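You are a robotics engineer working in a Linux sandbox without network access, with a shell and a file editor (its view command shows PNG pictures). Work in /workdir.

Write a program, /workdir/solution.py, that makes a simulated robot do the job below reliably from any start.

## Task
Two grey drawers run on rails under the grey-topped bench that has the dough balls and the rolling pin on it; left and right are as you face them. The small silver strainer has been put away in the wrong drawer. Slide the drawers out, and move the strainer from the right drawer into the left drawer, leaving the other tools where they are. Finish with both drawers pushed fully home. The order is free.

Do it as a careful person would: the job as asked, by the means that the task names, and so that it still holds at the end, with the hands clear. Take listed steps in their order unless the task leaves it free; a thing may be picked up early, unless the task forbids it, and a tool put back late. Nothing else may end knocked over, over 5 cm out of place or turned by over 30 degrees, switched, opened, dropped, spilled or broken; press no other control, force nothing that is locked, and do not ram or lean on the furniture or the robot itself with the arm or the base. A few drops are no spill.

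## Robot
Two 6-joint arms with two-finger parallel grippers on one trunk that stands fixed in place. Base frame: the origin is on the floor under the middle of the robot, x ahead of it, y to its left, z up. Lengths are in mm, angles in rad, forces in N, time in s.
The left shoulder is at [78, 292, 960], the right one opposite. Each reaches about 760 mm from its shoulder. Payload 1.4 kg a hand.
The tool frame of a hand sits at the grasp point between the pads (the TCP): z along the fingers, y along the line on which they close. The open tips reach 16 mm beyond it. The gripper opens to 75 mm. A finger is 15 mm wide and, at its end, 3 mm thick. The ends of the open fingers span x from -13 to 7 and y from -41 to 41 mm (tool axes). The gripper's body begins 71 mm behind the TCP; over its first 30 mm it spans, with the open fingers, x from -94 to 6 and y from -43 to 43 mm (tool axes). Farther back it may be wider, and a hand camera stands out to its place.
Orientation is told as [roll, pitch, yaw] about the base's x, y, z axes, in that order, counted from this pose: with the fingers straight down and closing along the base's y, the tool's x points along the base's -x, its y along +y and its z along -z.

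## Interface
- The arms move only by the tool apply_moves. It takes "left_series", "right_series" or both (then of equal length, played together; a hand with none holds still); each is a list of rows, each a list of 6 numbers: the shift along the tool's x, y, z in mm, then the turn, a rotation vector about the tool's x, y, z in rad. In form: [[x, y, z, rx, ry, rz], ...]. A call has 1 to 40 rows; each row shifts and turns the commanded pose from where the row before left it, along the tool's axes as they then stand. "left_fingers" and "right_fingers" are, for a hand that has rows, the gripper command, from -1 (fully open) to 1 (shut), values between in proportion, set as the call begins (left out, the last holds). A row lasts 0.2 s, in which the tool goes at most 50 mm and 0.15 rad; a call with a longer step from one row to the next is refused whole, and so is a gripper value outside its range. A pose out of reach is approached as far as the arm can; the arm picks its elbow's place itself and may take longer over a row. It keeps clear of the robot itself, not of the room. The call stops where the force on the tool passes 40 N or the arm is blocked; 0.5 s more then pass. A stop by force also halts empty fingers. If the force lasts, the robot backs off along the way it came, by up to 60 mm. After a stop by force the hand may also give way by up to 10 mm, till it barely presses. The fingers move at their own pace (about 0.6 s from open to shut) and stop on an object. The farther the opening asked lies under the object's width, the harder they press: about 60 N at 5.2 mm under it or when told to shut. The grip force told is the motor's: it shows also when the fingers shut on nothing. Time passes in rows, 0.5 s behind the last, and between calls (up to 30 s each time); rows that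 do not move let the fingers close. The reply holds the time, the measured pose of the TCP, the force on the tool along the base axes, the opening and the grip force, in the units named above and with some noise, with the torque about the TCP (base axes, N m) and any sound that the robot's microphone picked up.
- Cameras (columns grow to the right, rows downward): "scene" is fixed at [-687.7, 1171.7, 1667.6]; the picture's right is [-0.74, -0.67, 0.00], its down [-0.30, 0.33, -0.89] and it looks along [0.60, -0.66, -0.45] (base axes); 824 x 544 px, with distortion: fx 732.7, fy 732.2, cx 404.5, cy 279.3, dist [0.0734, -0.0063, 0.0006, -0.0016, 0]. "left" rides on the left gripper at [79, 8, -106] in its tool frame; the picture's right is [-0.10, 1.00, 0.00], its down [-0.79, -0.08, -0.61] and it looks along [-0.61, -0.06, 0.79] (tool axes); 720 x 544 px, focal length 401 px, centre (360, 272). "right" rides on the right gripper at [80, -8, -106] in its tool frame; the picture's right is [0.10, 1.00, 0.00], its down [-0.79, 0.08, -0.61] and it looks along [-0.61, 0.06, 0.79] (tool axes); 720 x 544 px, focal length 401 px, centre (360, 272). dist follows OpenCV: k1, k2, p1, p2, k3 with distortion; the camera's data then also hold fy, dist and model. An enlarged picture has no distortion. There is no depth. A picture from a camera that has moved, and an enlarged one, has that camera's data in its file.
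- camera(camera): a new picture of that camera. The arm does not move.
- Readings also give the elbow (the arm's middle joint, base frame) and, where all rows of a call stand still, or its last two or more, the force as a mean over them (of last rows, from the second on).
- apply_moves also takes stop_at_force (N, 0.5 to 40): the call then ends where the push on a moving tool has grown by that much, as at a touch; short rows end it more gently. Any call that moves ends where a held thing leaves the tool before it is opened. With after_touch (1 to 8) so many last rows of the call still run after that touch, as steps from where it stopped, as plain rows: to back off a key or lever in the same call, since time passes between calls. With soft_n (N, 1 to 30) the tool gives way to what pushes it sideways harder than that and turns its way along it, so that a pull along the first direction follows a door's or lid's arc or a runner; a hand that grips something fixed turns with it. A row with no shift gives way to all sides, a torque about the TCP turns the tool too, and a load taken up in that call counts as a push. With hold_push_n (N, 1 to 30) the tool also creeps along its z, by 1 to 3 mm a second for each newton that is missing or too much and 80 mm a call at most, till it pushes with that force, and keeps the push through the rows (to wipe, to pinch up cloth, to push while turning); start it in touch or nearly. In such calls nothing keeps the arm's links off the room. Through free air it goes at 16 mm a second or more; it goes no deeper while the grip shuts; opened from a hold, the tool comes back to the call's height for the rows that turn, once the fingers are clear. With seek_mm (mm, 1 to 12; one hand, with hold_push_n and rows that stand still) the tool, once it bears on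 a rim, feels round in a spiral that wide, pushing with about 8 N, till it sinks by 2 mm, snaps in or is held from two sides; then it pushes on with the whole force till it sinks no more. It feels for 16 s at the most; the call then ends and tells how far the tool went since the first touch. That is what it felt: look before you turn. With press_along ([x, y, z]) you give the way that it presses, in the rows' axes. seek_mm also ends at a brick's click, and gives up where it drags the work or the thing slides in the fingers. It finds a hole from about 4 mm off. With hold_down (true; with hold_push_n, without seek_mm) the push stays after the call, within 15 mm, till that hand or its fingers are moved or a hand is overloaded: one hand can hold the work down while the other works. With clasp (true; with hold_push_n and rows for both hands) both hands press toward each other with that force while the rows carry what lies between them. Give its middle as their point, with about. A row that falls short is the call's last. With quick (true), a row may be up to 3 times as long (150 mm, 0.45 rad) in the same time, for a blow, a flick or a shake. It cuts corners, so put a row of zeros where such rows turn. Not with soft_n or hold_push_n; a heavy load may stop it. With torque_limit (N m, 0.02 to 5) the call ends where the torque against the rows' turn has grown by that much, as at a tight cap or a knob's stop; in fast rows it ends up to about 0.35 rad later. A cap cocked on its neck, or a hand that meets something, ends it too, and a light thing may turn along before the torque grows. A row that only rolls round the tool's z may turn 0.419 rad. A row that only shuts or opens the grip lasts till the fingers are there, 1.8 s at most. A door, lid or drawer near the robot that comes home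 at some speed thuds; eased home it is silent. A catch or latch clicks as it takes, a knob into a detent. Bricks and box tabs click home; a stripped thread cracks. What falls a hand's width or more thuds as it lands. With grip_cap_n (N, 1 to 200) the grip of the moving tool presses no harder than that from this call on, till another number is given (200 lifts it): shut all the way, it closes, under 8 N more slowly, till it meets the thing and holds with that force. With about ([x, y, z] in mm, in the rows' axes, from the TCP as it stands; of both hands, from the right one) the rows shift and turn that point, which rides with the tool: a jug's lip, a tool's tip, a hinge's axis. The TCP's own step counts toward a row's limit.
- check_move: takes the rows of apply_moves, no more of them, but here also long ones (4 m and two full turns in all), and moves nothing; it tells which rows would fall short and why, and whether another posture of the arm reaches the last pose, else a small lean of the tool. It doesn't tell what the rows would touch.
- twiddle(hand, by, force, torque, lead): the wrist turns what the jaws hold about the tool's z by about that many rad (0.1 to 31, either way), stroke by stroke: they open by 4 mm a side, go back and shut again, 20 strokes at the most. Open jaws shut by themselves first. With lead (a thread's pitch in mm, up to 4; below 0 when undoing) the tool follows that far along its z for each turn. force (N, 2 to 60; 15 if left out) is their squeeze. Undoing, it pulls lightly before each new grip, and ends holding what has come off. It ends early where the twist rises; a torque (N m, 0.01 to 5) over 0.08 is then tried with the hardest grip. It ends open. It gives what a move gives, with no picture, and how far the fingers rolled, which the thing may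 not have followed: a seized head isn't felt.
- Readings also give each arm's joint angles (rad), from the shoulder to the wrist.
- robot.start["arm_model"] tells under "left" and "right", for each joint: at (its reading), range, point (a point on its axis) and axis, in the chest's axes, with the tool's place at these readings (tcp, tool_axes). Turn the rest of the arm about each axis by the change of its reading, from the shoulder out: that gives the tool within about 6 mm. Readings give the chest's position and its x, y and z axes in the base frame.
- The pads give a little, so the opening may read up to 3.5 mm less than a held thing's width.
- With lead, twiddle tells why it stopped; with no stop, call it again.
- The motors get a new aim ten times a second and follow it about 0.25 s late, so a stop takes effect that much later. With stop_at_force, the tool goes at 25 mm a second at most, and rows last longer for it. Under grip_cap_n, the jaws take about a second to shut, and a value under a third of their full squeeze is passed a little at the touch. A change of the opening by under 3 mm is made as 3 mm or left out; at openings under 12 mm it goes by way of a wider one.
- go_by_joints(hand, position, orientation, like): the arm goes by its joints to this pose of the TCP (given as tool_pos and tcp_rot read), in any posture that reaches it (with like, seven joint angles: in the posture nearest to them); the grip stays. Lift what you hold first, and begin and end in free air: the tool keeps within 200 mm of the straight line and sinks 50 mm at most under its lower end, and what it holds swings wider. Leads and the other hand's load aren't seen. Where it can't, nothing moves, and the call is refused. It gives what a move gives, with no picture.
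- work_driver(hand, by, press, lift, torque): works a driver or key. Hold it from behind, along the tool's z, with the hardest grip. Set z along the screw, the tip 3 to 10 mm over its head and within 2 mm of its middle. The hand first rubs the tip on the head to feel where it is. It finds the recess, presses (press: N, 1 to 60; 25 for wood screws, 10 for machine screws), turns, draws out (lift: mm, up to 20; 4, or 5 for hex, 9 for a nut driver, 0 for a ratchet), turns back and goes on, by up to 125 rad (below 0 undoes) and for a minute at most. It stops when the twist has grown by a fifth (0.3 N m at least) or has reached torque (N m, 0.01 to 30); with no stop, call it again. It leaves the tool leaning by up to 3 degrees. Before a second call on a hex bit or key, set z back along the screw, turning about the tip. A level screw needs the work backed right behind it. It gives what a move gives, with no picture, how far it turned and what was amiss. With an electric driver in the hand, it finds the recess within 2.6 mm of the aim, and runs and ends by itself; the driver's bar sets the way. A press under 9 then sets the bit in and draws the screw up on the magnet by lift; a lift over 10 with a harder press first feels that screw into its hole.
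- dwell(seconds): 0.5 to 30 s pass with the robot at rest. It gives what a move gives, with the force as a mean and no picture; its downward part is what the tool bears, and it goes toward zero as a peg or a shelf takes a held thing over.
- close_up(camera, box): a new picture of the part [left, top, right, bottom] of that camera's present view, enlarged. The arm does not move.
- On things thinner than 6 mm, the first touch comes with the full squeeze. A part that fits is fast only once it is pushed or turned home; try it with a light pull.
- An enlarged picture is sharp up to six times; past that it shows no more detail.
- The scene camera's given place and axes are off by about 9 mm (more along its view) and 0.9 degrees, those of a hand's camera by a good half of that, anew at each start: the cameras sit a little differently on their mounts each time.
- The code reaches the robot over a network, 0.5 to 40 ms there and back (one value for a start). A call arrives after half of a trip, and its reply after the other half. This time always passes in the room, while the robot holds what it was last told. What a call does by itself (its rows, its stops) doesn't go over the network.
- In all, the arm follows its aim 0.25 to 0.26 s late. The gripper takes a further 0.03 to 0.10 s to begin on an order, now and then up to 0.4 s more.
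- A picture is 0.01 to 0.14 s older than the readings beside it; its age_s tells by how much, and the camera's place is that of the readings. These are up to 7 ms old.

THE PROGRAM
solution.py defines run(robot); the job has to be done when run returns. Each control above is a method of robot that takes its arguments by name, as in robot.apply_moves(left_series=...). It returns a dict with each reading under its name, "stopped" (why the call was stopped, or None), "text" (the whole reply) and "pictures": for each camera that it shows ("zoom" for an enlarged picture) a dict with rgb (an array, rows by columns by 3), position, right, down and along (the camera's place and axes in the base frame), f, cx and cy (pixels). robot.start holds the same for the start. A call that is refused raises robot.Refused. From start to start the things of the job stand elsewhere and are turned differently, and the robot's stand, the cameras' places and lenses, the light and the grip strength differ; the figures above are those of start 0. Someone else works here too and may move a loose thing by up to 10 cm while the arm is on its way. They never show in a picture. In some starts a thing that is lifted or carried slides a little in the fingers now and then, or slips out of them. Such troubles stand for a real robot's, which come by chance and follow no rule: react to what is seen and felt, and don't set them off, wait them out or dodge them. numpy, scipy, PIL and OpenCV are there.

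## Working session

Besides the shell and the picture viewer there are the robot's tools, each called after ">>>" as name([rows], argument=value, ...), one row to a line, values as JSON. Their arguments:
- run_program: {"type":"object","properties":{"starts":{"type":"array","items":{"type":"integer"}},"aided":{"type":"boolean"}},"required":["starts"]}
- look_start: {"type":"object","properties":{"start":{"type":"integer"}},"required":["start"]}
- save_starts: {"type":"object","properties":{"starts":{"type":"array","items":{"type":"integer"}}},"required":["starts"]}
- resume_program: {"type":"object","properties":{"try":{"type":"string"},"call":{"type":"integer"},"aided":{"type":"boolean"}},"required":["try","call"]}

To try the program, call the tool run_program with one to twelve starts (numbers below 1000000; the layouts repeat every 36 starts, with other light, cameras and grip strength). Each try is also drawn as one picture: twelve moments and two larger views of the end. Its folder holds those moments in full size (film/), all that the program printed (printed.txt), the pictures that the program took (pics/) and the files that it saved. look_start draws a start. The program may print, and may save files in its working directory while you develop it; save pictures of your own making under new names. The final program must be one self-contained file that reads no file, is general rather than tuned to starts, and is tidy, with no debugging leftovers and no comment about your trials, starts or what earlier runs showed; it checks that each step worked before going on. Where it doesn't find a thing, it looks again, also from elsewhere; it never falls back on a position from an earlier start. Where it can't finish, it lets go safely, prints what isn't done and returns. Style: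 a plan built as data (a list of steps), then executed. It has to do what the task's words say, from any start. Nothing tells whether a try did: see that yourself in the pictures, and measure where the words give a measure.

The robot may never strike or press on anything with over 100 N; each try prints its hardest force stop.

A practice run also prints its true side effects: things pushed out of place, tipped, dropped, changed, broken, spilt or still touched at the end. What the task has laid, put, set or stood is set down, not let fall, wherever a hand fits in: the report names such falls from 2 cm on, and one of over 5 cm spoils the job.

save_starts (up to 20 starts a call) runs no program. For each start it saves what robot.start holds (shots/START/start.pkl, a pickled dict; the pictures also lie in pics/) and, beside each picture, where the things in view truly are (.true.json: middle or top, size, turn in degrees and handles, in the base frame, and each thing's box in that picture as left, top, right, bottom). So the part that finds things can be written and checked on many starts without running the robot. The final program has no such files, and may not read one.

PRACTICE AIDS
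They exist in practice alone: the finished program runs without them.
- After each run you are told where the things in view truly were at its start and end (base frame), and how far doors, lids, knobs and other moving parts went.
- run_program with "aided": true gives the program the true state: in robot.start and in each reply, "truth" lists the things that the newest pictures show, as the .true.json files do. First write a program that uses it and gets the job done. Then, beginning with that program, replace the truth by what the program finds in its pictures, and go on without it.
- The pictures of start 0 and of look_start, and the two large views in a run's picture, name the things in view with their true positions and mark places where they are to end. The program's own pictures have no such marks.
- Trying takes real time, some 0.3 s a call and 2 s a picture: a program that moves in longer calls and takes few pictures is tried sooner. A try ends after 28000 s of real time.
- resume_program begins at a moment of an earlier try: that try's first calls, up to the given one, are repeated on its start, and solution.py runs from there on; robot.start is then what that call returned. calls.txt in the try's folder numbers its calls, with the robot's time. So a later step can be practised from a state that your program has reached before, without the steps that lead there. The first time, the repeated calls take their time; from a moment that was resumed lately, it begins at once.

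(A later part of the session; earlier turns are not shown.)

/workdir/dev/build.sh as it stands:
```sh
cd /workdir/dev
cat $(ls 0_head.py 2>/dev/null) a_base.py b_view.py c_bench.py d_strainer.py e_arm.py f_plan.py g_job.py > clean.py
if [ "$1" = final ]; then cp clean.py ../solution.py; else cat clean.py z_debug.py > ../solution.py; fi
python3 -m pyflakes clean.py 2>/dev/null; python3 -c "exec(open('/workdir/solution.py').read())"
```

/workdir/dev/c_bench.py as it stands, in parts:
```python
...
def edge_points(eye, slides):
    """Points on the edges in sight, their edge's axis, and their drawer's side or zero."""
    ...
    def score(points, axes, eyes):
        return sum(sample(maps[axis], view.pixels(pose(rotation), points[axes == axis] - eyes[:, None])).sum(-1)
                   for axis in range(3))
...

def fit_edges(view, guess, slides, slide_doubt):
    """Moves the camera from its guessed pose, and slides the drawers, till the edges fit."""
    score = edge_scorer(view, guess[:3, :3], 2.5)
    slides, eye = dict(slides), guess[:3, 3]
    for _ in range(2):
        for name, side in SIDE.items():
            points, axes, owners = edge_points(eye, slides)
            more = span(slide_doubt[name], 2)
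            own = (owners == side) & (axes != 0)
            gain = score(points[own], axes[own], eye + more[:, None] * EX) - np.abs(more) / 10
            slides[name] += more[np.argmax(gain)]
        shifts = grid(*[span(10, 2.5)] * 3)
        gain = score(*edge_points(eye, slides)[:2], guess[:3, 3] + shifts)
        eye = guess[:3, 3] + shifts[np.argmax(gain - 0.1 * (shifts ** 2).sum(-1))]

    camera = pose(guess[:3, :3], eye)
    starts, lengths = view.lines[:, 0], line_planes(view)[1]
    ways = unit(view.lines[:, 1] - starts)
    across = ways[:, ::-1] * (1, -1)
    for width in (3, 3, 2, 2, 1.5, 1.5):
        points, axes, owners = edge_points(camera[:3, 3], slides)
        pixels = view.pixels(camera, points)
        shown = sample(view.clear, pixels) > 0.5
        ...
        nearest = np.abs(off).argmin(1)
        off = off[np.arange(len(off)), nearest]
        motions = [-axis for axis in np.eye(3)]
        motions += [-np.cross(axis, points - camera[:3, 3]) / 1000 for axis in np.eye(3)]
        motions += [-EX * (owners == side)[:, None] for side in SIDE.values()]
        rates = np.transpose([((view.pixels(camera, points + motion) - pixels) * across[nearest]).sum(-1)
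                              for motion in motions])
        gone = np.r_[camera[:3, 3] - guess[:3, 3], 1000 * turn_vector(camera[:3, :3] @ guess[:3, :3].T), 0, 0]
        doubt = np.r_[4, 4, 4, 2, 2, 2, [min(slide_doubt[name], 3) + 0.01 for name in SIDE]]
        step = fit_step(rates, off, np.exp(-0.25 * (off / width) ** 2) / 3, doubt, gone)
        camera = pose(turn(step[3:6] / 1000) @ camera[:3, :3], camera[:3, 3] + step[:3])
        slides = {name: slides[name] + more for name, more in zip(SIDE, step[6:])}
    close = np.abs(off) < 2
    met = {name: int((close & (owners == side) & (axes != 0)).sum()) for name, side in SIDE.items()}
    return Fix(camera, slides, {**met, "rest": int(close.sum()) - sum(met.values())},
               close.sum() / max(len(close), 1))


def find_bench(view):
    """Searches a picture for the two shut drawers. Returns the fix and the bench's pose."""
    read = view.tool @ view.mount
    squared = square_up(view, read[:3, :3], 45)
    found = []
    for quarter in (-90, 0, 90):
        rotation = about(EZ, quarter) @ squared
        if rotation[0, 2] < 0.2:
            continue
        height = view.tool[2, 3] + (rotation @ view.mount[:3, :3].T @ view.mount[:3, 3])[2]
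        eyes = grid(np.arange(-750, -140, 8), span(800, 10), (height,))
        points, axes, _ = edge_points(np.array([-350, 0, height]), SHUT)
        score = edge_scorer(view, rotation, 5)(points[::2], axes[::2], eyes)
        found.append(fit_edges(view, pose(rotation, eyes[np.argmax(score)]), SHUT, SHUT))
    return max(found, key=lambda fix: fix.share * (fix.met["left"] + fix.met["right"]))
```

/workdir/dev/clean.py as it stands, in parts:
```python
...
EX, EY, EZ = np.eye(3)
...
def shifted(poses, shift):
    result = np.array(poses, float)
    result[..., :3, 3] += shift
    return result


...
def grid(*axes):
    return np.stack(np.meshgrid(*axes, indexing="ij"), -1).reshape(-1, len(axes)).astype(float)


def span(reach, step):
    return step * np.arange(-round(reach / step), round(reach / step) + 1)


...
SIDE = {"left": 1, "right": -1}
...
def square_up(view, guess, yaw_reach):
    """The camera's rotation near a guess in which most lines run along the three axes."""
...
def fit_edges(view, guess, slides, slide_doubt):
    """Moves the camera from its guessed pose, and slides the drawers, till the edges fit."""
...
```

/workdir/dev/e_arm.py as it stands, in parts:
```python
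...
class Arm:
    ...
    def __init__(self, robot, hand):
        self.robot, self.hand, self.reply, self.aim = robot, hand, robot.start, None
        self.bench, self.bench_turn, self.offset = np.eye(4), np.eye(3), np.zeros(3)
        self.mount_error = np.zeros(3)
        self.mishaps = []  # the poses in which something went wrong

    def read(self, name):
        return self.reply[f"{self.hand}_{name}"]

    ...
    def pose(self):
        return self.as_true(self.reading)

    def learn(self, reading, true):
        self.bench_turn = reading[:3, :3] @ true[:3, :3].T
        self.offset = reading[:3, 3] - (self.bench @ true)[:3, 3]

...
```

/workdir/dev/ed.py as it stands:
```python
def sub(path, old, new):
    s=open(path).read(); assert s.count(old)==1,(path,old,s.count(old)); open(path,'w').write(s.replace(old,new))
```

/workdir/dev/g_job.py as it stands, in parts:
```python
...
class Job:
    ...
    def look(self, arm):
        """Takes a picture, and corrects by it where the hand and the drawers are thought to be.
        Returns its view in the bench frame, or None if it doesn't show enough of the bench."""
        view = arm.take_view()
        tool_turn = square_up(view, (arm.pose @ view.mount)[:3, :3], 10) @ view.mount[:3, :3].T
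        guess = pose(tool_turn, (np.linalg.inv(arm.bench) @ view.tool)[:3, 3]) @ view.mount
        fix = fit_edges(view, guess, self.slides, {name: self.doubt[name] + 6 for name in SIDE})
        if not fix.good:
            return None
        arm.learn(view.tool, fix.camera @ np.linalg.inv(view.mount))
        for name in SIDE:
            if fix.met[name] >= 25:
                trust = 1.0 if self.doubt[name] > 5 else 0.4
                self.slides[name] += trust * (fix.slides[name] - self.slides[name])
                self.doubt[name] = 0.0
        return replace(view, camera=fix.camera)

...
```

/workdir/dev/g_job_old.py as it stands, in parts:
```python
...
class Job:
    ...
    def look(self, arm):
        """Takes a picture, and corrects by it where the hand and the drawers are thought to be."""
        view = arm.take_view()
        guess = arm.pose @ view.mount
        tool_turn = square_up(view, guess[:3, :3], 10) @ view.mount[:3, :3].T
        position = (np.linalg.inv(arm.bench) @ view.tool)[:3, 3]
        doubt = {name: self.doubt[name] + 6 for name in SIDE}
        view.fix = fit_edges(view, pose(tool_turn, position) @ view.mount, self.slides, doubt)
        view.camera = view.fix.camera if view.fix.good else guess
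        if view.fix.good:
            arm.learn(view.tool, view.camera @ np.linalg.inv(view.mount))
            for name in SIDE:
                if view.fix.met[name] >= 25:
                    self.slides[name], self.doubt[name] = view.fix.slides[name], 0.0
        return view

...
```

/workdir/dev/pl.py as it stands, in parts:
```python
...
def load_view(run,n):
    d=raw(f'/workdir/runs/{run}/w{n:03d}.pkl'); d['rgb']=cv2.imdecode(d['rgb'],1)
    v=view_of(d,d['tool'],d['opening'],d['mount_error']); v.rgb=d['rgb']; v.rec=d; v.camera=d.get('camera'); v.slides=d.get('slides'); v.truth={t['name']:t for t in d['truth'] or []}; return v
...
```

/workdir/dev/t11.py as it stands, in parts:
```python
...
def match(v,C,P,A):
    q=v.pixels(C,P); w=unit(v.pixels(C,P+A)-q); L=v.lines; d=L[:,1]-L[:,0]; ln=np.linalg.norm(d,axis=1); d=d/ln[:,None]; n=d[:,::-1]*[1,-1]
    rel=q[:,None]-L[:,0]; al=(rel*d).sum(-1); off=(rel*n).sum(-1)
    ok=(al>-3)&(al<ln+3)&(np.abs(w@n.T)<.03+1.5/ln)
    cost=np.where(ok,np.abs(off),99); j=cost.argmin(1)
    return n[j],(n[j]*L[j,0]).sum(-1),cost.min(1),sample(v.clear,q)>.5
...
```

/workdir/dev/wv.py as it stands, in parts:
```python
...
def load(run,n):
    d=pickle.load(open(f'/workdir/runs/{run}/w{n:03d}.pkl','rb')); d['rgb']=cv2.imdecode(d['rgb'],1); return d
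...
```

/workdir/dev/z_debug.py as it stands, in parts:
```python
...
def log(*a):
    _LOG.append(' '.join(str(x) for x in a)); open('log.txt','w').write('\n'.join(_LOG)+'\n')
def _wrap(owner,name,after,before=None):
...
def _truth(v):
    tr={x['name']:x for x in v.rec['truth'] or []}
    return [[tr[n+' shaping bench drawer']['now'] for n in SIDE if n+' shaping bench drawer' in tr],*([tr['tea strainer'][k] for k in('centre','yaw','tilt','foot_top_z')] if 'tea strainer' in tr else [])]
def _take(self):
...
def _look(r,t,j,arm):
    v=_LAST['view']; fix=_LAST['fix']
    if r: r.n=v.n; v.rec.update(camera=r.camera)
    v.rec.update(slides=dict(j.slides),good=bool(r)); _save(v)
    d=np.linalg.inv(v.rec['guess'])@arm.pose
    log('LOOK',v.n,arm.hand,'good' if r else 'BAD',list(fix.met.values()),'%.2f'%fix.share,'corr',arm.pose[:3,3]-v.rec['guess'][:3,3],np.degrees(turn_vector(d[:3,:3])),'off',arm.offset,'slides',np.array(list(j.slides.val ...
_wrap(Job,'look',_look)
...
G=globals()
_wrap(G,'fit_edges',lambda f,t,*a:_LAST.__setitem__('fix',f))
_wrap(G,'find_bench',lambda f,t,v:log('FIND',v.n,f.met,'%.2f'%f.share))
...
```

```bash
cd /workdir/dev && cat > /tmp/e2.py <<'E'
from ed import sub
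sub('e_arm.py','''        self.mount_error = np.zeros(3)
''','''        self.mount_error = np.zeros(3)
        self.offsets = [self.offset]  # all that the pictures of the bench have shown so far
''')
sub('g_job.py','''        guess = pose(tool_turn, (np.linalg.inv(arm.bench) @ view.tool)[:3, 3]) @ view.mount
''','''        likeliest = np.linalg.inv(arm.bench) @ shifted(view.tool, -np.mean(arm.offsets, 0))
        guess = pose(tool_turn, likeliest[:3, 3]) @ view.mount
''')
sub('g_job.py','''        arm.learn(view.tool, fix.camera @ np.linalg.inv(view.mount))
        for name in SIDE:''','''        arm.learn(view.tool, fix.camera @ np.linalg.inv(view.mount))
        arm.offsets.append(arm.offset)
        for name in SIDE:''')
E
PYTHONPATH=. python3 /tmp/e2.py && sh build.sh && cat > t43.py <<'E'
exec(open('pl.py').read())
import re,glob,sys
np.set_printoptions(suppress=True,precision=1,linewidth=200)
out=[]
for f in sorted(glob.glob(f'/workdir/runs/{sys.argv[1]}_start*/log.txt')):
    run=f.split('/')[-2]; O={'left':[np.zeros(3)],'right':[np.zeros(3)]}
    for l in open(f):
        m=re.match(r"LOOK (\d+) (\w+) (good|BAD) \[.*?\] ([\d.]+)",l)
        if not m: continue
        v=load_view(run,int(m[1])); d=v.rec; h=m[2]
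        tt=square_up(v,(d['guess']@v.mount)[:3,:3],10)@v.mount[:3,:3].T
        g=pose(tt,(np.linalg.inv(d['bench'])@shifted(v.tool,-np.mean(O[h],0)))[:3,3])@v.mount
        fix=fit_edges(v,g,d['slides0'],{n:d['doubt0'][n]+6 for n in SIDE})
        off=v.tool[:3,3]-(d['bench']@fix.camera@np.linalg.inv(v.mount))[:3,3]
        if fix.good: O[h].append(off)
        out.append((m[3]=='good',fix.good,float(m[4]),fix.share))
        if m[3]=='BAD' or not fix.good: print(run,m[1],h,m[3],m[4],'->',fix.good,'%.2f'%fix.share,off,np.mean(O[h],0),flush=True)
print(len(out),np.mean(out,0)*100)
E
(OMP_NUM_THREADS=1 python3 t43.py 019 > /tmp/a19.txt &  OMP_NUM_THREADS=1 python3 t43.py 018 > /tmp/a18.txt; wait); cat /tmp/a19.txt /tmp/a18.txt
```

```text
019_start100 9 left BAD 0.35 -> False 0.35 [ 0.1  2.8 -0.9] [0. 0. 0.]
019_start100 35 left BAD 0.36 -> True 0.76 [ 11.2  -6.8 -19. ] [ 5.8 -4.9 -7.4]
019_start100 37 left BAD 0.36 -> True 0.65 [ 13.6  -5.7 -18.2] [ 6.5 -5.1 -8.5]
019_start102 12 left good 0.50 -> False 0.49 [1.8 0.5 9.5] [1.2 0.1 4. ]
019_start102 24 left BAD 0.52 -> False 0.44 [ 1.  -5.4 -2.9] [ 0.9 -1.7  1.3]
019_start102 35 left BAD 0.59 -> True 0.72 [ 0.3 -2.4  0.7] [ 0.4 -2.1  0.4]
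019_start102 43 right BAD 0.49 -> True 0.65 [-7.2  8.8  5.8] [-3.4  6.8  3.6]
019_start107 13 left BAD 0.64 -> False 0.68 [ 3.  -0.9 -8.3] [ 2.9  0.1 -7.2]
019_start107 39 left BAD 0.28 -> True 0.66 [ 10.   -1.5 -16. ] [ 4.4 -1.7 -4.9]
019_start107 41 left BAD 0.35 -> False 0.42 [  5.2  -1.2 -14.4] [ 4.6 -1.6 -5.4]
019_start74 52 left BAD 0.44 -> True 0.52 [-0.3  6.7 -0.2] [0.  5.5 0.1]
019_start78 23 right BAD 0.50 -> False 0.61 [-0.4  4.2  1.2] [0.  3.4 1. ]
019_start78 25 right good 0.66 -> False 0.44 [ 0.2  0.6 -0.7] [0.  3.5 1.1]
019_start87 35 left BAD 0.48 -> True 0.72 [ 12.8  -6.5 -15.8] [ 3.6 -3.5 -6.2]
019_start87 37 right BAD 0.48 -> True 0.64 [-3.4 11.6  7.2] [-2.9  6.6  4.6]
019_start88 42 right BAD 0.50 -> True 0.62 [ 3.6  2.7 -6.3] [ 3.4 -2.5 -3.5]
019_start88 46 right BAD 0.45 -> True 0.67 [ 10.1  -1.2 -13.7] [ 4.4 -2.6 -4.3]
019_start91 7 right BAD 0.38 -> False 0.38 [ 0.5 -2.8 -1.1] [0. 0. 0.]
019_start91 9 right BAD 0.20 -> True 0.73 [  5.9  -2.  -15.3] [ 1.  -0.5 -8.4]
019_start91 12 left BAD 0.47 -> False 0.47 [-7.7  0.7 -4.3] [0. 0. 0.]
019_start91 26 right BAD 0.68 -> False 0.65 [ 3.3 -2.  -5.9] [ 3.3 -2.3 -6.5]
019_start91 40 left BAD 0.50 -> True 0.63 [ 6.3  2.6 -9.6] [ 5.9  3.7 -5. ]
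019_start91 43 right BAD 0.32 -> True 0.63 [  5.8  -2.4 -19.5] [ 3.6 -2.4 -7.3]
019_start91 44 right BAD 0.37 -> True 0.75 [  7.3  -4.7 -19.3] [ 3.8 -2.6 -8.1]
019_start91 45 right BAD 0.35 -> True 0.66 [  9.1  -4.1 -17.5] [ 4.1 -2.7 -8.7]
019_start91 47 right BAD 0.36 -> True 0.51 [  4.3  -3.4 -16.6] [ 4.5 -2.9 -9.5]
402 [94.  97.5 75.2 77.1]
018_start78 35 left BAD 0.75 -> False 0.82 [ 0.6 -3.6 -2.2] [ 0.5 -2.  -0.9]
018_start80 35 left BAD 0.33 -> False 0.47 [ -3.3 -11.3  14.3] [-4.5  1.3  3. ]
018_start80 47 left BAD 0.43 -> True 0.71 [-2.  -8.1 14. ] [-4.1  0.5  4.6]
018_start80 65 right BAD 0.29 -> False 0.30 [-3.1  7.  -2. ] [ 0.6  6.3 -1.3]
018_start87 35 left BAD 0.36 -> False 0.44 [ 0.4 -5.8 -9.8] [ 1.2 -3.4 -5.3]
018_start87 36 left BAD 0.43 -> True 0.51 [ -5.1   0.  -15.2] [ 0.8 -3.2 -5.8]
018_start87 37 left BAD 0.46 -> True 0.69 [ 16.5  -2.3 -15.7] [ 1.6 -3.1 -6.3]
018_start87 38 left BAD 0.19 -> True 0.80 [ 10.4  -8.3 -18.5] [ 2.  -3.4 -6.9]
018_start87 39 left BAD 0.49 -> True 0.65 [ -0.  -5. -18.] [ 1.9 -3.5 -7.4]
018_start87 40 left BAD 0.42 -> True 0.78 [  5.9  -4.4 -18.2] [ 2.1 -3.5 -7.9]
018_start88 24 left good 0.88 -> False 0.71 [0.3 8.4 0.5] [ 2.6  3.1 -4.6]
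018_start88 38 left BAD 0.28 -> True 0.58 [  0.1   3.1 -12.7] [ 2.6  3.2 -4.9]
018_start90 19 right BAD 0.30 -> False 0.45 [-4.5 -3.  13.2] [-3.8 -3.   1.5]
018_start91 7 right BAD 0.50 -> False 0.50 [ -1.   -2.9 -10.6] [0. 0. 0.]
018_start91 9 right BAD 0.27 -> False 0.46 [ -4.3  -6.7 -15.5] [ 0.9 -3.1 -6.1]
018_start91 12 left BAD 0.47 -> False 0.47 [ 5.2  6.3 -4.9] [0. 0. 0.]
018_start91 26 right BAD 0.70 -> False 0.72 [ 3.8 -5.1 -4.9] [ 3.7 -3.9 -3.5]
018_start91 43 right BAD 0.35 -> False 0.47 [  6.2  -1.4 -19.5] [ 4.  -3.6 -4.3]
018_start91 44 right BAD 0.29 -> False 0.49 [ -2.2  -7.4 -14.4] [ 4.  -3.6 -4.3]
018_start91 45 right BAD 0.33 -> False 0.32 [  4.5  -0.1 -10.9] [ 4.  -3.6 -4.3]
018_start91 46 right BAD 0.38 -> False 0.33 [ 3.3 -1.4  4.5] [ 4.  -3.6 -4.3]
018_start91 48 right BAD 0.42 -> False 0.38 [ 1.7 -3.5  4.5] [ 5.  -3.7 -3.4]
018_start91 49 right BAD 0.35 -> False 0.44 [  4.    1.4 -16.2] [ 5.  -3.7 -3.4]
018_start94 13 left BAD 0.50 -> True 0.55 [-2.5 -3.1  1.7] [-1.5 -2.2  6.1]
018_start94 40 left BAD 0.46 -> True 0.80 [-3.5  4.1  9.3] [-2.3 -0.5  4.6]
018_start94 46 right BAD 0.38 -> True 0.64 [  7.3   9.4 -11.6] [ 3.4  3.  -6.5]
018_start96 51 left BAD 0.69 -> False 0.62 [ 3.2  2.8 -1.9] [ 3.1  0.6 -2.3]
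018_start98 24 left BAD 0.78 -> False 0.80 [-1.3 -1.   1.6] [ 0.4  0.6 -1.1]
018_start99 13 left BAD 0.30 -> True 0.61 [-1.  -2.6  0.2] [-0.3 -1.2  4.7]
018_start99 41 right BAD 0.49 -> False 0.50 [-2.5  6.1 -0.6] [-2.6  6.   3.3]
439 [93.4 95.7 74.3 76. ]
```

```bash
cd /workdir/dev && cat > /tmp/e3.py <<'E'
from ed import sub
sub('c_bench.py','''def fit_edges(view, guess, slides, slide_doubt):
    """Moves the camera from its guessed pose, and slides the drawers, till the edges fit."""''','''def fit_edges(view, guess, slides, slide_doubt, reach=10.0):
    """Moves the camera from its guessed pose by up to reach, and slides the drawers by up to their
    doubt, till the edges fit."""''')
sub('c_bench.py','''    for _ in range(2):
        for name, side in SIDE.items():
            points, axes, owners = edge_points(eye, slides)
            more = span(slide_doubt[name], 2)
            own = (owners == side) & (axes != 0)
            gain = score(points[own], axes[own], eye + more[:, None] * EX) - np.abs(more) / 10
            slides[name] += more[np.argmax(gain)]
        shifts = grid(*[span(10, 2.5)] * 3)
        gain = score(*edge_points(eye, slides)[:2], guess[:3, 3] + shifts)
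        eye = guess[:3, 3] + shifts[np.argmax(gain - 0.1 * (shifts ** 2).sum(-1))]
''','''    shifts = grid(*[span(reach, 2.5)] * 3)
    for _ in range(2):
        gain = score(*edge_points(eye, slides)[:2], guess[:3, 3] + shifts)
        eye = guess[:3, 3] + shifts[np.argmax(gain - 10 * ((shifts / reach) ** 2).sum(-1))]
        for name, side in SIDE.items():
            points, axes, owners = edge_points(eye, slides)
            more = span(slide_doubt[name], 2)
            own = (owners == side) & (axes != 0)
            gain = score(points[own], axes[own], eye + more[:, None] * EX) - np.abs(more) / 10
            slides[name] += more[np.argmax(gain)]
''')
sub('c_bench.py','doubt = np.r_[4, 4, 4, 2, 2, 2,','doubt = np.r_[[0.4 * reach] * 3, 2, 2, 2,')
E
cp c_bench.py /tmp/c_bench_old.py; PYTHONPATH=. python3 /tmp/e3.py && sh build.sh && cat > t44.py <<'E'
exec(open('pl.py').read())
import re,glob,sys,pickle
new=fit_edges
src=open('/tmp/c_bench_old.py').read(); G2=dict(globals()); exec(src[src.index('def fit_edges'):src.index('def find_bench')],G2); old=G2['fit_edges']
out=[]
for f in sorted(glob.glob(f'/workdir/runs/{sys.argv[1]}_start*/log.txt')):
    run=f.split('/')[-2]; O={'left':[np.zeros(3)],'right':[np.zeros(3)]}
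    for l in open(f):
        m=re.match(r"LOOK (\d+) (\w+) (good|BAD) \[.*?\] ([\d.]+)",l)
        if not m: continue
        v=load_view(run,int(m[1])); d=v.rec; h=m[2]
        tt=square_up(v,(d['guess']@v.mount)[:3,:3],10)@v.mount[:3,:3].T
        g=pose(tt,(np.linalg.inv(d['bench'])@shifted(v.tool,-np.mean(O[h],0)))[:3,3])@v.mount
        db={n:min(d['doubt0'][n],3)+6 for n in SIDE}; row=dict(run=run,n=int(m[1]),h=h,tool=v.tool,tt=tt,bench=d['bench'],usual=np.mean(O[h],0))
        for k,fix in dict(old=old(v,g,d['slides0'],db),new=new(v,g,d['slides0'],db),wide=new(v,g,d['slides0'],db,20)).items():
            off=v.tool[:3,3]-(d['bench']@fix.camera@np.linalg.inv(v.mount))[:3,3]
            err=[fix.slides[n]-v.truth[n+' shaping bench drawer']['now'] if fix.met[n]>=25 and n+' shaping bench drawer' in v.truth else np.nan for n in SIDE]
            row[k]=dict(good=fix.good,share=fix.share,off=off,err=err,met=sum(fix.met.values()))
        if row['wide']['good']: O[h].append(row['wide']['off'])
        out.append(row)
pickle.dump(out,open(f'/tmp/t44_{sys.argv[1]}.pkl','wb'))
E
time (OMP_NUM_THREADS=1 python3 t44.py 019 &  OMP_NUM_THREADS=1 python3 t44.py 018; wait)
```

```text
real	4m49.840s
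user	8m27.881s
sys	0m44.981s
```

```bash
cd /workdir/dev && cat > t45.py <<'E'
import pickle,numpy as np
from scipy.spatial.transform import Rotation as Ro
np.set_printoptions(suppress=True,precision=2,linewidth=200)
R=sum([pickle.load(open(f'/tmp/t44_{r}.pkl','rb')) for r in ('018','019')],[])
for k in ('old','new','wide'):
    g=[r[k] for r in R if r[k]['good']]; e=np.array([x['err'] for x in g]).ravel(); e=e[~np.isnan(e)]
    print(k,len(g),len(R),'share %.3f'%np.mean([r[k]['share'] for r in R]),'slide err %.2f +- %.2f >8: %d'%(e.mean(),e.std(),(abs(e)>8).sum()))
n=0
for r in R:
    a,b=r['old'],r['wide']
    if b['good'] and np.linalg.norm(a['off']-b['off'])>5:
        print(r['run'],r['n'],r['h'],'old',a['good'],'%.2f'%a['share'],a['met'],a['off'].round(0),np.round(a['err']),'wide %.2f'%b['share'],b['met'],b['off'].round(0),np.round(b['err']),r['usual'].round(0))
# regression on rotation error
X=[];Y=[]
for key in set((r['run'],r['h']) for r in R):
    rs=[r for r in R if (r['run'],r['h'])==key and r['wide']['good'] and r['wide']['share']>0.6]
    if len(rs)<5: continue
    x=np.array([((r['tool'][:3,:3]-r['bench'][:3,:3]@r['tt'])@np.array([0,0,1.])) for r in rs]); y=np.array([r['wide']['off'] for r in rs])
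    X.append(x-x.mean(0)); Y.append(y-y.mean(0))
X=np.concatenate(X);Y=np.concatenate(Y); k=(X*Y).sum()/(X*X).sum(); print('lever',k,Y.std(0),(Y-k*X).std(0))
E
python3 t45.py
```

```text
old 816 841 share 0.772 slide err 1.18 +- 3.83 >8: 27
new 819 841 share 0.772 slide err 1.04 +- 3.55 >8: 18
wide 829 841 share 0.784 slide err 1.08 +- 3.57 >8: 18
018_start70 7 right old True 0.58 70 [-3.  0. -1.] [nan  4.] wide 0.74 90 [-1.  9. 10.] [nan  1.] [0. 0. 0.]
018_start70 8 right old True 0.72 177 [-4. 15.  5.] [-3.  3.] wide 0.78 195 [-2. 23.  5.] [-4.  5.] [-1.  5.  5.]
018_start70 11 left old True 0.83 183 [-3. -2.  1.] [-1. nan] wide 0.80 177 [ 2. -0. -2.] [ 3. nan] [-2. -2. -0.]
018_start70 78 right old True 0.52 72 [-1.  6.  2.] [nan -5.] wide 0.77 101 [-4. 12. 13.] [nan  3.] [-1.  6.  4.]
018_start78 14 left old True 0.82 80 [ 4. -5. -4.] [ 8. nan] wide 0.85 87 [  4. -11.  -6.] [ 7. nan] [ 3. -1. -3.]
018_start78 24 left old True 0.82 99 [-0. -5.  3.] [nan nan] wide 0.84 101 [ -0. -11.   3.] [nan nan] [ 1. -3. -2.]
018_start78 34 left old True 0.66 79 [ 1. -4. -3.] [ 5. nan] wide 0.64 77 [ -1. -13.  -5.] [ 3. nan] [ 1. -3. -1.]
018_start78 41 right old True 0.65 89 [-11.   3.   5.] [ nan -13.] wide 0.52 76 [-1.  1.  9.] [nan  1.] [-1.  5.  1.]
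018_start80 7 right old True 0.54 93 [ 0.  4. -3.] [0. 0.] wide 0.62 108 [ 0. 12. -3.] [1. 0.] [0. 0. 0.]
018_start80 8 right old True 0.83 318 [ 3. 10. -5.] [-0.  4.] wide 0.82 313 [-5.  7. -3.] [-5. -2.] [ 0.  6. -1.]
018_start80 11 left old True 0.90 183 [-5.  2.  1.] [ 1. nan] wide 0.78 165 [ 4. -3. -5.] [9. 9.] [-4. -4.  4.]
018_start80 35 left old False 0.47 67 [ -3. -11.  14.] [nan nan] wide 0.61 83 [  3. -17.  20.] [nan nan] [-4.  1.  3.]
018_start80 58 left old True 0.77 85 [-4. -6.  6.] [ 8. nan] wide 0.81 93 [ -5. -17.   0.] [ 5. nan] [-4. -0.  5.]
018_start87 9 left old True 0.56 61 [-8. -0. -8.] [ 3. nan] wide 0.75 94 [  8.  -7. -14.] [ 0. nan] [0. 0. 0.]
018_start87 11 left old True 0.90 79 [12. -3. -8.] [ 6. nan] wide 0.72 65 [ 4. -3. -9.] [-2. nan] [ 6. -5. -9.]
018_start87 13 left old True 0.63 132 [ 1. -2. -1.] [-10.  nan] wide 0.88 149 [-3. -0.  1.] [-1. nan] [ 6. -5. -9.]
018_start87 14 left old True 0.84 151 [ 4. -1. -1.] [ 2. nan] wide 0.77 136 [-0. -2.  2.] [-2. nan] [ 4. -4. -7.]
018_start87 35 left old False 0.44 58 [ -1.  -5. -11.] [-10.  nan] wide 0.60 87 [ 17.  -1. -20.] [ 4. nan] [ 3. -4. -6.]
018_start87 36 left old True 0.66 99 [  6.  -2. -19.] [ 8. nan] wide 0.80 119 [ 13.  -6. -21.] [ 1. nan] [ 4. -4. -6.]
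018_start87 37 left old True 0.71 124 [ 17.  -3. -16.] [ 8. nan] wide 0.74 132 [ 14. -11. -19.] [ 2. nan] [ 5. -4. -7.]
018_start88 9 right old True 0.74 60 [4. 4. 2.] [nan  3.] wide 0.78 61 [ 2. -4.  2.] [nan  1.] [ 5.  1. -5.]
018_start88 22 right old True 0.90 180 [ 3. -5.  1.] [nan -0.] wide 0.78 158 [-5. -3. -1.] [nan -9.] [ 3. -2. -2.]
018_start88 23 left old True 0.83 48 [ 2.  7. -5.] [nan nan] wide 0.91 52 [-3.  3. -3.] [nan nan] [ 3.  3. -5.]
018_start88 35 left old True 0.73 109 [ 2. -1. -7.] [-4. nan] wide 0.69 104 [10.  0. -6.] [ 5. nan] [ 1.  3. -4.]
018_start88 40 left old True 0.62 128 [ 7.  0. -9.] [ 2. nan] wide 0.71 144 [ 3. -4. -9.] [-3. nan] [ 3.  3. -5.]
018_start89 9 right old True 0.74 53 [ 3.  6. -7.] [nan  6.] wide 0.75 54 [-10.   3.   2.] [nan -2.] [ 1.  5. -3.]
018_start89 10 right old True 0.72 62 [-2.  5. -5.] [nan  2.] wide 0.82 69 [ 0. 14. -8.] [nan  2.] [-2.  4. -2.]
018_start89 13 left old True 0.73 60 [-4. -2.  3.] [-1. nan] wide 0.80 71 [  5. -11.  -3.] [ 7. nan] [-1. -4.  4.]
018_start89 14 left old True 0.78 72 [  0. -14.  -1.] [ 8. nan] wide 0.89 80 [  1. -19.  -3.] [ 8. nan] [ 0. -6.  2.]
018_start89 34 left old True 0.75 77 [-0. -8. -1.] [ 8. nan] wide 0.73 85 [ -4. -19.  -3.] [ 3. nan] [-0. -4.  1.]
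018_start89 37 left old True 0.64 80 [ 5. -1.  5.] [ 1. nan] wide 0.52 63 [-4. -4. 11.] [ 1. nan] [-1. -5.  1.]
018_start90 7 right old True 0.68 71 [-6. -2.  4.] [nan  4.] wide 0.79 78 [-11.  -6.   7.] [nan  1.] [0. 0. 0.]
018_start90 9 left old True 0.64 82 [ 5. -2. -9.] [-1. nan] wide 0.71 95 [  5.  -8. -10.] [-0. nan] [0. 0. 0.]
018_start90 10 left old True 0.85 222 [ 5. -1. -9.] [-3. nan] wide 0.87 237 [ 15.  -6. -10.] [ 5. nan] [ 3. -4. -5.]
018_start90 11 left old True 0.84 176 [ 2. -3. -2.] [ 1. nan] wide 0.78 163 [-3. -4.  0.] [-3. nan] [ 7. -5. -6.]
018_start90 19 right old False 0.45 43 [-5. -4. 13.] [nan nan] wide 0.84 87 [-13.   8.  15.] [nan nan] [-5. -3.  2.]
018_start90 31 left old True 0.79 111 [ 4. -1. -5.] [ 4. nan] wide 0.84 124 [  6.  -7. -11.] [-1. nan] [ 5. -6. -5.]
018_start90 33 left old True 0.71 161 [  9.  -7. -13.] [ 8. nan] wide 0.70 160 [ 16.  -8. -12.] [ 4. nan] [ 5. -7. -6.]
018_start90 38 right old True 0.73 79 [-10.  -2.   8.] [nan  3.] wide 0.63 72 [ 0. -0.  5.] [nan  9.] [-7. -2.  5.]
018_start90 39 right old True 0.65 83 [-6. -0.  5.] [nan  1.] wide 0.66 89 [8. 1. 5.] [nan 15.] [-6. -2.  5.]
018_start91 7 right old False 0.50 63 [ -1.  -3. -11.] [nan  3.] wide 0.81 113 [ 17.  -2. -18.] [nan  0.] [0. 0. 0.]
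018_start91 12 left old False 0.47 55 [ 5.  6. -5.] [-5. nan] wide 0.68 82 [11.  7. -7.] [-0. nan] [0. 0. 0.]
018_start91 15 left old True 0.68 78 [14.  1. -8.] [ 5. nan] wide 0.60 65 [ 7.  6. -5.] [-0. nan] [ 8.  4. -7.]
018_start91 16 left old True 0.89 129 [13.  4. -8.] [ 6. nan] wide 0.87 138 [ -1.  -1. -10.] [-10.  nan] [ 8.  4. -6.]
018_start91 22 right old True 0.71 152 [ 9. -3. -6.] [nan  3.] wide 0.76 157 [ 0. -4.  0.] [nan -6.] [ 10.  -1. -11.]
018_start91 33 left old True 0.84 155 [ 6.  6. -3.] [ 5. nan] wide 0.92 164 [1. 4. 1.] [ 1. nan] [ 6.  4. -4.]
018_start91 40 left old True 0.63 80 [12.  6. -8.] [-3. nan] wide 0.57 75 [ 19.   6. -12.] [-2. nan] [ 6.  4. -5.]
018_start91 43 right old False 0.47 104 [  9.  -1. -20.] [ nan -10.] wide 0.59 129 [ 21.   3. -22.] [nan -1.] [ 8. -2. -8.]
018_start91 45 right old False 0.31 49 [  8.  -2. -14.] [nan  4.] wide 0.75 126 [ 20.  -2. -26.] [nan -2.] [10. -1. -9.]
018_start91 47 right old False 0.34 120 [  7.  -3. -22.] [-21.  -6.] wide 0.73 258 [ 19.   5. -29.] [-1. -2.] [ 10.  -1. -11.]
018_start91 48 right old True 0.71 90 [ 14.  -3. -26.] [nan -7.] wide 0.61 78 [  9.   4. -26.] [ nan -13.] [ 11.  -1. -12.]
018_start94 13 left old True 0.63 71 [-8. -4.  7.] [-5. nan] wide 0.75 83 [-19.  -6.   6.] [-17.  nan] [-2. -3.  8.]
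018_start94 16 left old True 0.79 76 [-3. -2.  6.] [-0. nan] wide 0.68 68 [-9. -2. -0.] [-7. nan] [-6. -4.  8.]
018_start94 39 left old True 0.67 88 [-7.  1. 10.] [ 2. nan] wide 0.70 92 [-2.  4.  9.] [ 6. nan] [-4. -1.  4.]
018_start94 42 left old True 0.73 69 [-4.  2.  9.] [ 0. nan] wide 0.79 77 [-4. 12.  9.] [ 1. nan] [-4. -1.  5.]
018_start96 8 right old True 0.72 109 [3. 0. 1.] [nan  2.] wide 0.80 123 [ 4. 11.  1.] [nan  2.] [2. 1. 0.]
018_start96 9 right old True 0.61 42 [ 7.  3. -4.] [nan  5.] wide 0.77 53 [ 3. -1. -6.] [nan  0.] [3. 5. 1.]
018_start96 10 right old True 0.76 52 [ 4.  4. -2.] [nan  5.] wide 0.80 61 [ 6.  8. -4.] [nan  6.] [ 3.  3. -1.]
018_start96 52 left old True 0.66 98 [ 1.  1. -6.] [ 4. nan] wide 0.72 107 [ 6. -3. -7.] [ 4. nan] [ 3.  0. -2.]
018_start96 53 left old True 0.64 81 [ 7.  0. -8.] [ 5. nan] wide 0.66 81 [ 2.  0. -5.] [ 1. nan] [ 3.  0. -3.]
018_start96 55 left old True 0.50 62 [ 1.  0. -9.] [11. nan] wide 0.63 83 [ 11.   4. -15.] [-3. nan] [ 3.  0. -3.]
018_start96 57 right old True 0.81 56 [ 6.  4. -3.] [nan  4.] wide 0.89 50 [ 0.  3. -6.] [nan -2.] [ 1.  3. -0.]
018_start98 7 right old True 0.61 72 [ 0. -1. -4.] [nan  2.] wide 0.61 73 [-2.  5. -3.] [nan  1.] [0. 0. 0.]
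018_start98 35 left old True 0.65 61 [ 0. -3. -3.] [ 3. nan] wide 0.71 70 [ 0. -9. -5.] [ 2. nan] [ 0.  1. -1.]
018_start98 44 right old True 0.73 85 [ 5.  5. -4.] [nan  5.] wide 0.69 80 [ 5. 13. -4.] [nan  6.] [ 1.  5. -3.]
018_start99 7 right old True 0.75 93 [-5.  3.  8.] [nan  2.] wide 0.74 92 [-7. 11.  9.] [nan  1.] [0. 0. 0.]
018_start99 10 right old True 0.67 51 [-3.  8.  1.] [nan  5.] wide 0.71 55 [-1. 16.  0.] [nan  7.] [-3.  8.  4.]
018_start99 11 left old True 0.68 77 [-1.  1.  9.] [ 2. nan] wide 0.75 85 [-2. -7. 10.] [ 1. nan] [0. 0. 0.]
018_start99 13 left old True 0.60 55 [-2. -6.  2.] [ 1. nan] wide 0.59 55 [-8. -6.  2.] [-6. nan] [-1. -5.  6.]
018_start99 15 left old False 0.46 44 [ 0. -6.  5.] [nan nan] wide 0.59 62 [-7. -7. -2.] [-7. nan] [-2. -6.  5.]
018_start99 16 left old True 0.75 64 [-3. -8.  0.] [-2. nan] wide 0.75 60 [-1. -4.  1.] [ 1. nan] [-3. -6.  4.]
018_start99 40 left old True 0.59 76 [-1. -4.  8.] [ 0. nan] wide 0.79 99 [ -1. -10.  11.] [ 3. nan] [-1. -4.  3.]
018_start99 41 right old False 0.50 61 [-2.  8.  2.] [nan  5.] wide 0.65 78 [-4. 22.  2.] [nan  4.] [-2.  9.  3.]
018_start99 42 right old True 0.75 126 [-3. 18.  3.] [2. 5.] wide 0.77 135 [-6. 25.  0.] [-6.  1.] [-3. 10.  3.]
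018_start99 43 right old True 0.74 61 [-3. 12.  1.] [nan  1.] wide 0.82 63 [-3. 18.  1.] [nan  1.] [-3. 12.  3.]
019_start100 8 right old True 0.76 223 [-1.  7.  1.] [0. 4.] wide 0.78 231 [ 3. 11. -1.] [1. 5.] [ 0. -3.  1.]
019_start100 9 left old False 0.35 43 [ 0.  3. -1.] [ 1. nan] wide 0.72 97 [ 12.  -8. -16.] [-0. nan] [0. 0. 0.]
019_start100 12 left old True 0.72 67 [ 14.  -6. -13.] [ 6. nan] wide 0.62 58 [  7.  -9. -13.] [-0. nan] [  9.  -6. -12.]
019_start100 23 left old True 0.78 93 [  6.  -3. -12.] [nan nan] wide 0.79 101 [ 15. -15. -14.] [nan nan] [ 7. -7. -9.]
019_start100 33 left old True 0.80 114 [ 9. -1. -9.] [ 5. nan] wide 0.82 127 [  7. -11. -15.] [-3. nan] [ 7. -7. -7.]
019_start100 34 left old True 0.80 112 [ 12. -13. -14.] [ 4. nan] wide 0.73 103 [  7. -17. -15.] [-2. nan] [ 7. -8. -8.]
019_start100 38 right old True 0.76 93 [1. 3. 2.] [nan  5.] wide 0.75 92 [-2.  7. -1.] [nan  1.] [ 1. -1.  0.]
019_start101 7 right old True 0.69 85 [ 3.  4. -6.] [nan -1.] wide 0.85 106 [ 8.  6. -8.] [nan  2.] [0. 0. 0.]
019_start101 14 left old True 0.81 73 [ 0. -0. -4.] [-1. nan] wide 0.86 73 [  1. -14.  -2.] [ 1. nan] [ 0. -1.  1.]
019_start101 21 right old True 0.83 102 [ 3.  2. -5.] [nan nan] wide 0.76 90 [-2.  2. -1.] [nan nan] [ 5.  4. -6.]
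019_start101 38 right old True 0.85 96 [ 5.  8. -8.] [nan -1.] wide 0.71 80 [ 2. -0. -3.] [nan  2.] [ 4.  4. -5.]
019_start101 41 right old True 0.68 84 [ 1.  5. -5.] [nan -4.] wide 0.68 90 [12. 10. -8.] [nan  3.] [ 5.  4. -5.]
019_start102 7 right old True 0.69 90 [-6.  8.  7.] [nan -4.] wide 0.82 107 [-1.  9.  7.] [nan  2.] [0. 0. 0.]
019_start102 11 left old True 0.60 62 [2. 0. 8.] [-10.  nan] wide 0.70 78 [ 2. -8.  8.] [ 3. nan] [0. 0. 0.]
019_start102 13 left old True 0.76 54 [ 5. -5.  3.] [ 3. nan] wide 0.69 48 [ 0. -3.  7.] [-2. nan] [ 1. -5.  6.]
019_start102 25 left old True 0.55 59 [-3. -5. -7.] [nan nan] wide 0.60 66 [-13.  -6.  -8.] [nan nan] [-1. -3.  3.]
019_start102 39 left old True 0.58 66 [ 2. -4. -0.] [-7. nan] wide 0.71 78 [  1. -10.  10.] [ 3. nan] [-1. -4.  2.]
019_start102 40 right old True 0.70 68 [ 0. 15.  0.] [nan  8.] wide 0.81 79 [-2. 24. -3.] [nan  4.] [0. 6. 2.]
019_start102 43 right old True 0.57 81 [ 3. 12. -2.] [nan -5.] wide 0.76 104 [-1. 10.  9.] [nan  1.] [-0.  9.  1.]
019_start104 8 right old True 0.68 146 [-2.  9. -1.] [-2.  5.] wide 0.77 166 [ 2. 13. -3.] [-1.  6.] [ 1.  2. -0.]
019_start104 35 left old True 0.71 91 [ 4. -2.  2.] [nan nan] wide 0.85 111 [-4. -3.  4.] [nan nan] [ 0. -2. -1.]
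019_start104 45 left old True 0.73 107 [ 1. -4. -1.] [ 2. nan] wide 0.82 125 [ -3. -10.  -3.] [-3. nan] [-0. -2. -0.]
019_start104 49 right old True 0.65 83 [-0.  7. -1.] [nan  2.] wide 0.73 96 [-0. 17. -6.] [nan -0.] [-1.  2. -1.]
019_start104 50 right old True 0.70 80 [ 4.  4. -3.] [nan  5.] wide 0.69 81 [ 6. 11. -3.] [nan  6.] [-1.  4. -1.]
019_start104 52 right old True 0.65 89 [2. 4. 1.] [nan  2.] wide 0.65 92 [ 8.  4. -4.] [nan  2.] [-0.  4. -1.]
019_start105 30 left old True 0.72 79 [ 2. -6.  1.] [-1. nan] wide 0.77 86 [  5. -16.  -4.] [-0. nan] [ 2. -3. -1.]
019_start105 31 left old True 0.73 77 [ 3. -7.  1.] [-1. nan] wide 0.82 93 [  2. -20.  -5.] [-4. nan] [ 3. -4. -1.]
019_start105 33 left old True 0.59 67 [-0. -6. -1.] [-7. nan] wide 0.58 70 [ 12. -13.  -4.] [ 1. nan] [ 3. -6. -1.]
019_start107 35 left old True 0.71 86 [ 3. -2. -8.] [ 1. nan] wide 0.76 94 [  3.  -7. -10.] [-0. nan] [ 4. -1. -3.]
019_start107 37 left old True 0.72 108 [ 12.  -2. -11.] [ 6. nan] wide 0.68 99 [ 7.  1. -9.] [ 3. nan] [ 4. -2. -4.]
019_start107 38 left old True 0.68 89 [ 11.  -4. -12.] [ 5. nan] wide 0.70 89 [ 5. -1. -9.] [ 3. nan] [ 4. -2. -4.]
019_start107 41 left old False 0.42 62 [  5.  -1. -14.] [ 9. nan] wide 0.65 101 [ 17. -11. -20.] [ 2. nan] [ 5. -2. -5.]
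019_start107 42 right old True 0.62 45 [ 1.  4. -1.] [nan -0.] wide 0.74 55 [ 1. 11. -2.] [nan -1.] [ 1.  1. -1.]
019_start107 43 right old True 0.70 47 [1. 2. 2.] [nan  3.] wide 0.71 53 [ 0. -4. -4.] [nan -2.] [ 1.  2. -1.]
019_start74 9 left old True 0.64 95 [-3.  0.  0.] [nan -8.] wide 0.63 105 [ 6.  8. -0.] [nan  3.] [0. 0. 0.]
019_start74 50 left old True 0.82 76 [ 3. 12. -4.] [ 7. nan] wide 0.73 70 [-5.  4. -5.] [-5. nan] [ 1.  6. -0.]
019_start74 51 left old True 0.81 157 [2. 8. 1.] [ 5. nan] wide 0.64 122 [-7. -4. -0.] [-12.  nan] [ 1.  6. -0.]
019_start78 7 right old True 0.59 76 [-2.  1.  6.] [nan -8.] wide 0.78 101 [-4.  8.  7.] [nan  1.] [0. 0. 0.]
019_start78 13 left old True 0.79 69 [ 6. -0. -6.] [ 7. nan] wide 0.74 59 [-4.  0.  1.] [ 1. nan] [ 2. -2. -2.]
019_start78 24 right old True 0.72 63 [0. 5. 2.] [nan -3.] wide 0.70 66 [ 4.  2. -1.] [nan  1.] [0. 5. 1.]
019_start78 25 right old False 0.44 35 [ 1.  1. -1.] [nan nan] wide 0.65 45 [10. -6.  6.] [nan nan] [1. 4. 1.]
019_start78 51 right old True 0.82 120 [ 1.  5. -0.] [4. 3.] wide 0.83 120 [-2.  9. -2.] [2. 1.] [1. 3. 1.]
019_start78 61 left old True 0.69 80 [ 0. -6. -3.] [ 5. nan] wide 0.69 84 [ -1. -14.  -8.] [ 3. nan] [ 0. -2. -0.]
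019_start78 62 left old True 0.57 47 [ 3. -5. -4.] [ 4. nan] wide 0.62 53 [ 7.  4. -6.] [ 8. nan] [ 0. -2. -1.]
019_start87 8 right old True 0.72 188 [-2. 15.  4.] [6. 7.] wide 0.77 203 [-4. 23.  4.] [0. 5.] [-1.  4.  5.]
019_start87 9 left old True 0.50 56 [ 0.  1. -6.] [-1. nan] wide 0.70 83 [  8.  -5. -13.] [ 1. nan] [0. 0. 0.]
019_start87 34 left old True 0.85 194 [  7.  -5. -17.] [-1. nan] wide 0.87 202 [ 13.  -6. -18.] [ 5. nan] [ 4. -4. -5.]
019_start87 36 right old True 0.70 72 [-3. 12.  6.] [nan  7.] wide 0.79 82 [-5. 17.  1.] [nan  4.] [-2.  6.  4.]
019_start88 15 left old True 0.87 229 [ 2.  5. -2.] [ 2. nan] wide 0.85 219 [-3.  8.  1.] [-1. nan] [ 5. -0. -7.]
019_start88 20 right old True 0.82 196 [ 3. -4. -6.] [nan  2.] wide 0.79 187 [-1. -5. -3.] [nan -3.] [ 3. -1. -4.]
019_start88 34 left old True 0.63 70 [ 2.  2. -5.] [ 0. nan] wide 0.74 85 [ 3. -4. -8.] [ 0. nan] [ 1.  2. -3.]
019_start88 35 left old True 0.69 72 [ 6. -3. -7.] [ 5. nan] wide 0.69 70 [ 0.  0. -4.] [-1. nan] [ 1.  2. -4.]
019_start88 40 right old True 0.77 49 [ 2. -3. -3.] [nan -7.] wide 0.87 54 [ 4. -7. -5.] [nan -5.] [ 2. -3. -2.]
019_start88 42 right old True 0.54 60 [ 2. -3. -3.] [nan -3.] wide 0.64 76 [ 3.  4. -7.] [nan -7.] [ 2. -3. -3.]
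019_start88 43 right old True 0.64 97 [ 5. -7.  0.] [nan  0.] wide 0.60 94 [ -1. -10.   3.] [nan -3.] [ 2. -2. -3.]
019_start88 44 right old True 0.70 84 [ 4. -4. -3.] [nan  1.] wide 0.64 76 [-1. -6. -0.] [nan -1.] [ 2. -3. -3.]
019_start88 46 right old True 0.68 103 [ 10.  -1. -14.] [nan  1.] wide 0.66 101 [  8.   4. -13.] [nan -0.] [ 3. -3. -3.]
019_start91 7 right old False 0.38 43 [ 0. -3. -1.] [nan  2.] wide 0.80 103 [ 12.  -0. -17.] [nan  0.] [0. 0. 0.]
019_start91 10 right old True 0.81 92 [ 14.   1. -13.] [nan  5.] wide 0.71 80 [  4.   3. -13.] [nan -6.] [  9.  -1. -13.]
019_start91 12 left old False 0.47 54 [-8.  1. -4.] [ 7. nan] wide 0.69 83 [ 9.  5. -9.] [ 0. nan] [0. 0. 0.]
019_start91 37 left old True 0.75 104 [ 5.  3. -4.] [ 3. nan] wide 0.82 113 [ 5. 10. -4.] [ 2. nan] [ 5.  3. -4.]
019_start91 38 left old True 0.68 82 [10.  1. -9.] [ 4. nan] wide 0.75 91 [ 14.  -6. -10.] [ 7. nan] [ 5.  4. -4.]
019_start91 43 right old True 0.76 244 [  9.  -1. -21.] [-9. -8.] wide 0.78 256 [ 15.   1. -22.] [-6. -3.] [ 7. -2. -8.]
019_start91 47 right old True 0.67 86 [  6.  -1. -17.] [nan -7.] wide 0.71 97 [ 15.   3. -20.] [nan -2.] [  9.  -2. -11.]
019_start99 7 right old True 0.80 99 [-5.  5.  9.] [nan  2.] wide 0.86 110 [-5. 13. 10.] [nan  2.] [0. 0. 0.]
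019_start99 9 right old True 0.67 60 [-1.  8.  2.] [nan  3.] wide 0.69 57 [-6.  9.  6.] [nan -1.] [-4.  8.  6.]
019_start99 13 left old True 0.76 55 [ -1. -11.   4.] [ 3. nan] wide 0.82 56 [ 4. -7. -1.] [ 5. nan] [-1. -6.  6.]
019_start99 34 left old True 0.67 69 [-0. -4. -1.] [ 3. nan] wide 0.78 77 [ -2. -16.   1.] [ 3. nan] [-0. -4.  2.]
019_start99 37 left old True 0.67 80 [-9. -3.  7.] [-8. nan] wide 0.74 93 [-2. -8. 10.] [ 2. nan] [-0. -5.  3.]
019_start99 38 right old True 0.73 62 [-2.  9.  0.] [nan  5.] wide 0.76 64 [-4. 16.  0.] [nan  4.] [-2.  8.  4.]
lever 174.30267968756692 [3.27 4.03 4.17] [3.13 3.74 2.85]
```

```bash
cd /workdir/dev && cat > t46.py <<'E'
import pickle,numpy as np
np.set_printoptions(suppress=True,precision=2,linewidth=200)
R=sum([pickle.load(open(f'/tmp/t44_{r}.pkl','rb')) for r in ('018','019')],[])
for r in R: r['best']=max((r['new']['share']*r['new']['good'],0,r['new']),((r['wide']['share']-0.04)*r['wide']['good'],1,r['wide']))[2]
g=[r['best'] for r in R if r['best']['good']]; e=np.array([x['err'] for x in g]).ravel(); e=e[~np.isnan(e)]; print(len(g),e.mean(),e.std(),(abs(e)>8).sum())
keys=sorted(set((r['run'],r['h']) for r in R))
for L in (0,60,120,170,220):
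  for w0 in (1,):
    E=[];F=[]
    for key in keys:
        rs=[r for r in R if (r['run'],r['h'])==key and r['best']['good']]
        x=np.array([((r['tool'][:3,:3]-r['bench'][:3,:3]@r['tt'])@np.array([0,0,1.])) for r in rs]); y=np.array([r['best']['off'] for r in rs])
        w=y-L*x
        for k in range(len(rs)):
            (E if k else F).append(w[k]-w[:k].sum(0)/(k+w0))
    E=np.array(E);F=np.array(F); print(L,w0,np.sqrt((E**2).mean(0)),(np.abs(E).max(1)>10).mean().round(3),'first',np.sqrt((F**2).mean(0)))
X=np.array([((r['tool'][:3,:3]-r['bench'][:3,:3]@r['tt'])@np.array([0,0,1.])) for r in R]); print(X.mean(0)*57,X.std(0)*57)
E
python3 t46.py
```

```text
830 1.1107674444832358 3.5193486858956855 15
0 1 [2.95 3.93 4.25] 0.066 first [5.68 5.43 8.24]
60 1 [2.9  3.7  3.67] 0.047 first [7.4  5.41 6.52]
120 1 [3.09 3.62 3.22] 0.041 first [9.34 5.69 4.95]
170 1 [3.42 3.67 2.97] 0.034 first [11.05  6.11  3.89]
220 1 [3.85 3.82 2.87] 0.04 first [12.8   6.67  3.29]
[ 0.04 -0.35  0.03] [2.28 1.34 1.24]
```

```bash
cd /workdir/dev && cat > /tmp/e4.py <<'E'
from ed import sub
sub('g_job.py','''        fix = fit_edges(view, guess, self.slides, {name: self.doubt[name] + 6 for name in SIDE})
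        if not fix.good:''','''        doubt = {name: self.doubt[name] + 6 for name in SIDE}
        near, far = [fit_edges(view, guess, self.slides, doubt, reach) for reach in (10, 20)]
        fix = far if far.good * far.share > near.good * (near.share + 0.04) else near
        if not fix.good:''')
sub('z_debug.py',"_wrap(G,'fit_edges',lambda f,t,*a:_LAST.__setitem__('fix',f))","_wrap(G,'fit_edges',lambda f,t,*a:_LAST.update(near=_LAST.get('fix'),fix=f))")
sub('z_debug.py',"'%.2f'%fix.share,'corr'","'%.2f'%_LAST['near'].share,'%.2f'%fix.share,'corr'")
E
PYTHONPATH=. python3 /tmp/e4.py && sh build.sh && awk 'length>100{print FILENAME": "FNR": "length}' a_base.py b_view.py c_bench.py d_strainer.py e_arm.py f_plan.py g_job.py | wc -l; awk 'length>110{print FILENAME": "FNR": "length}' a_base.py b_view.py c_bench.py d_strainer.py e_arm.py f_plan.py g_job.py; python3 -m pyflakes --version; python3 -m black --version
```

```text
44
c_bench.py: 105: 112
d_strainer.py: 105: 111
f_plan.py: 133: 118
f_plan.py: 170: 115
f_plan.py: 214: 114
f_plan.py: 257: 154
g_job.py: 291: 112
python3.13: No module named pyflakes
python3.13: No module named black
```

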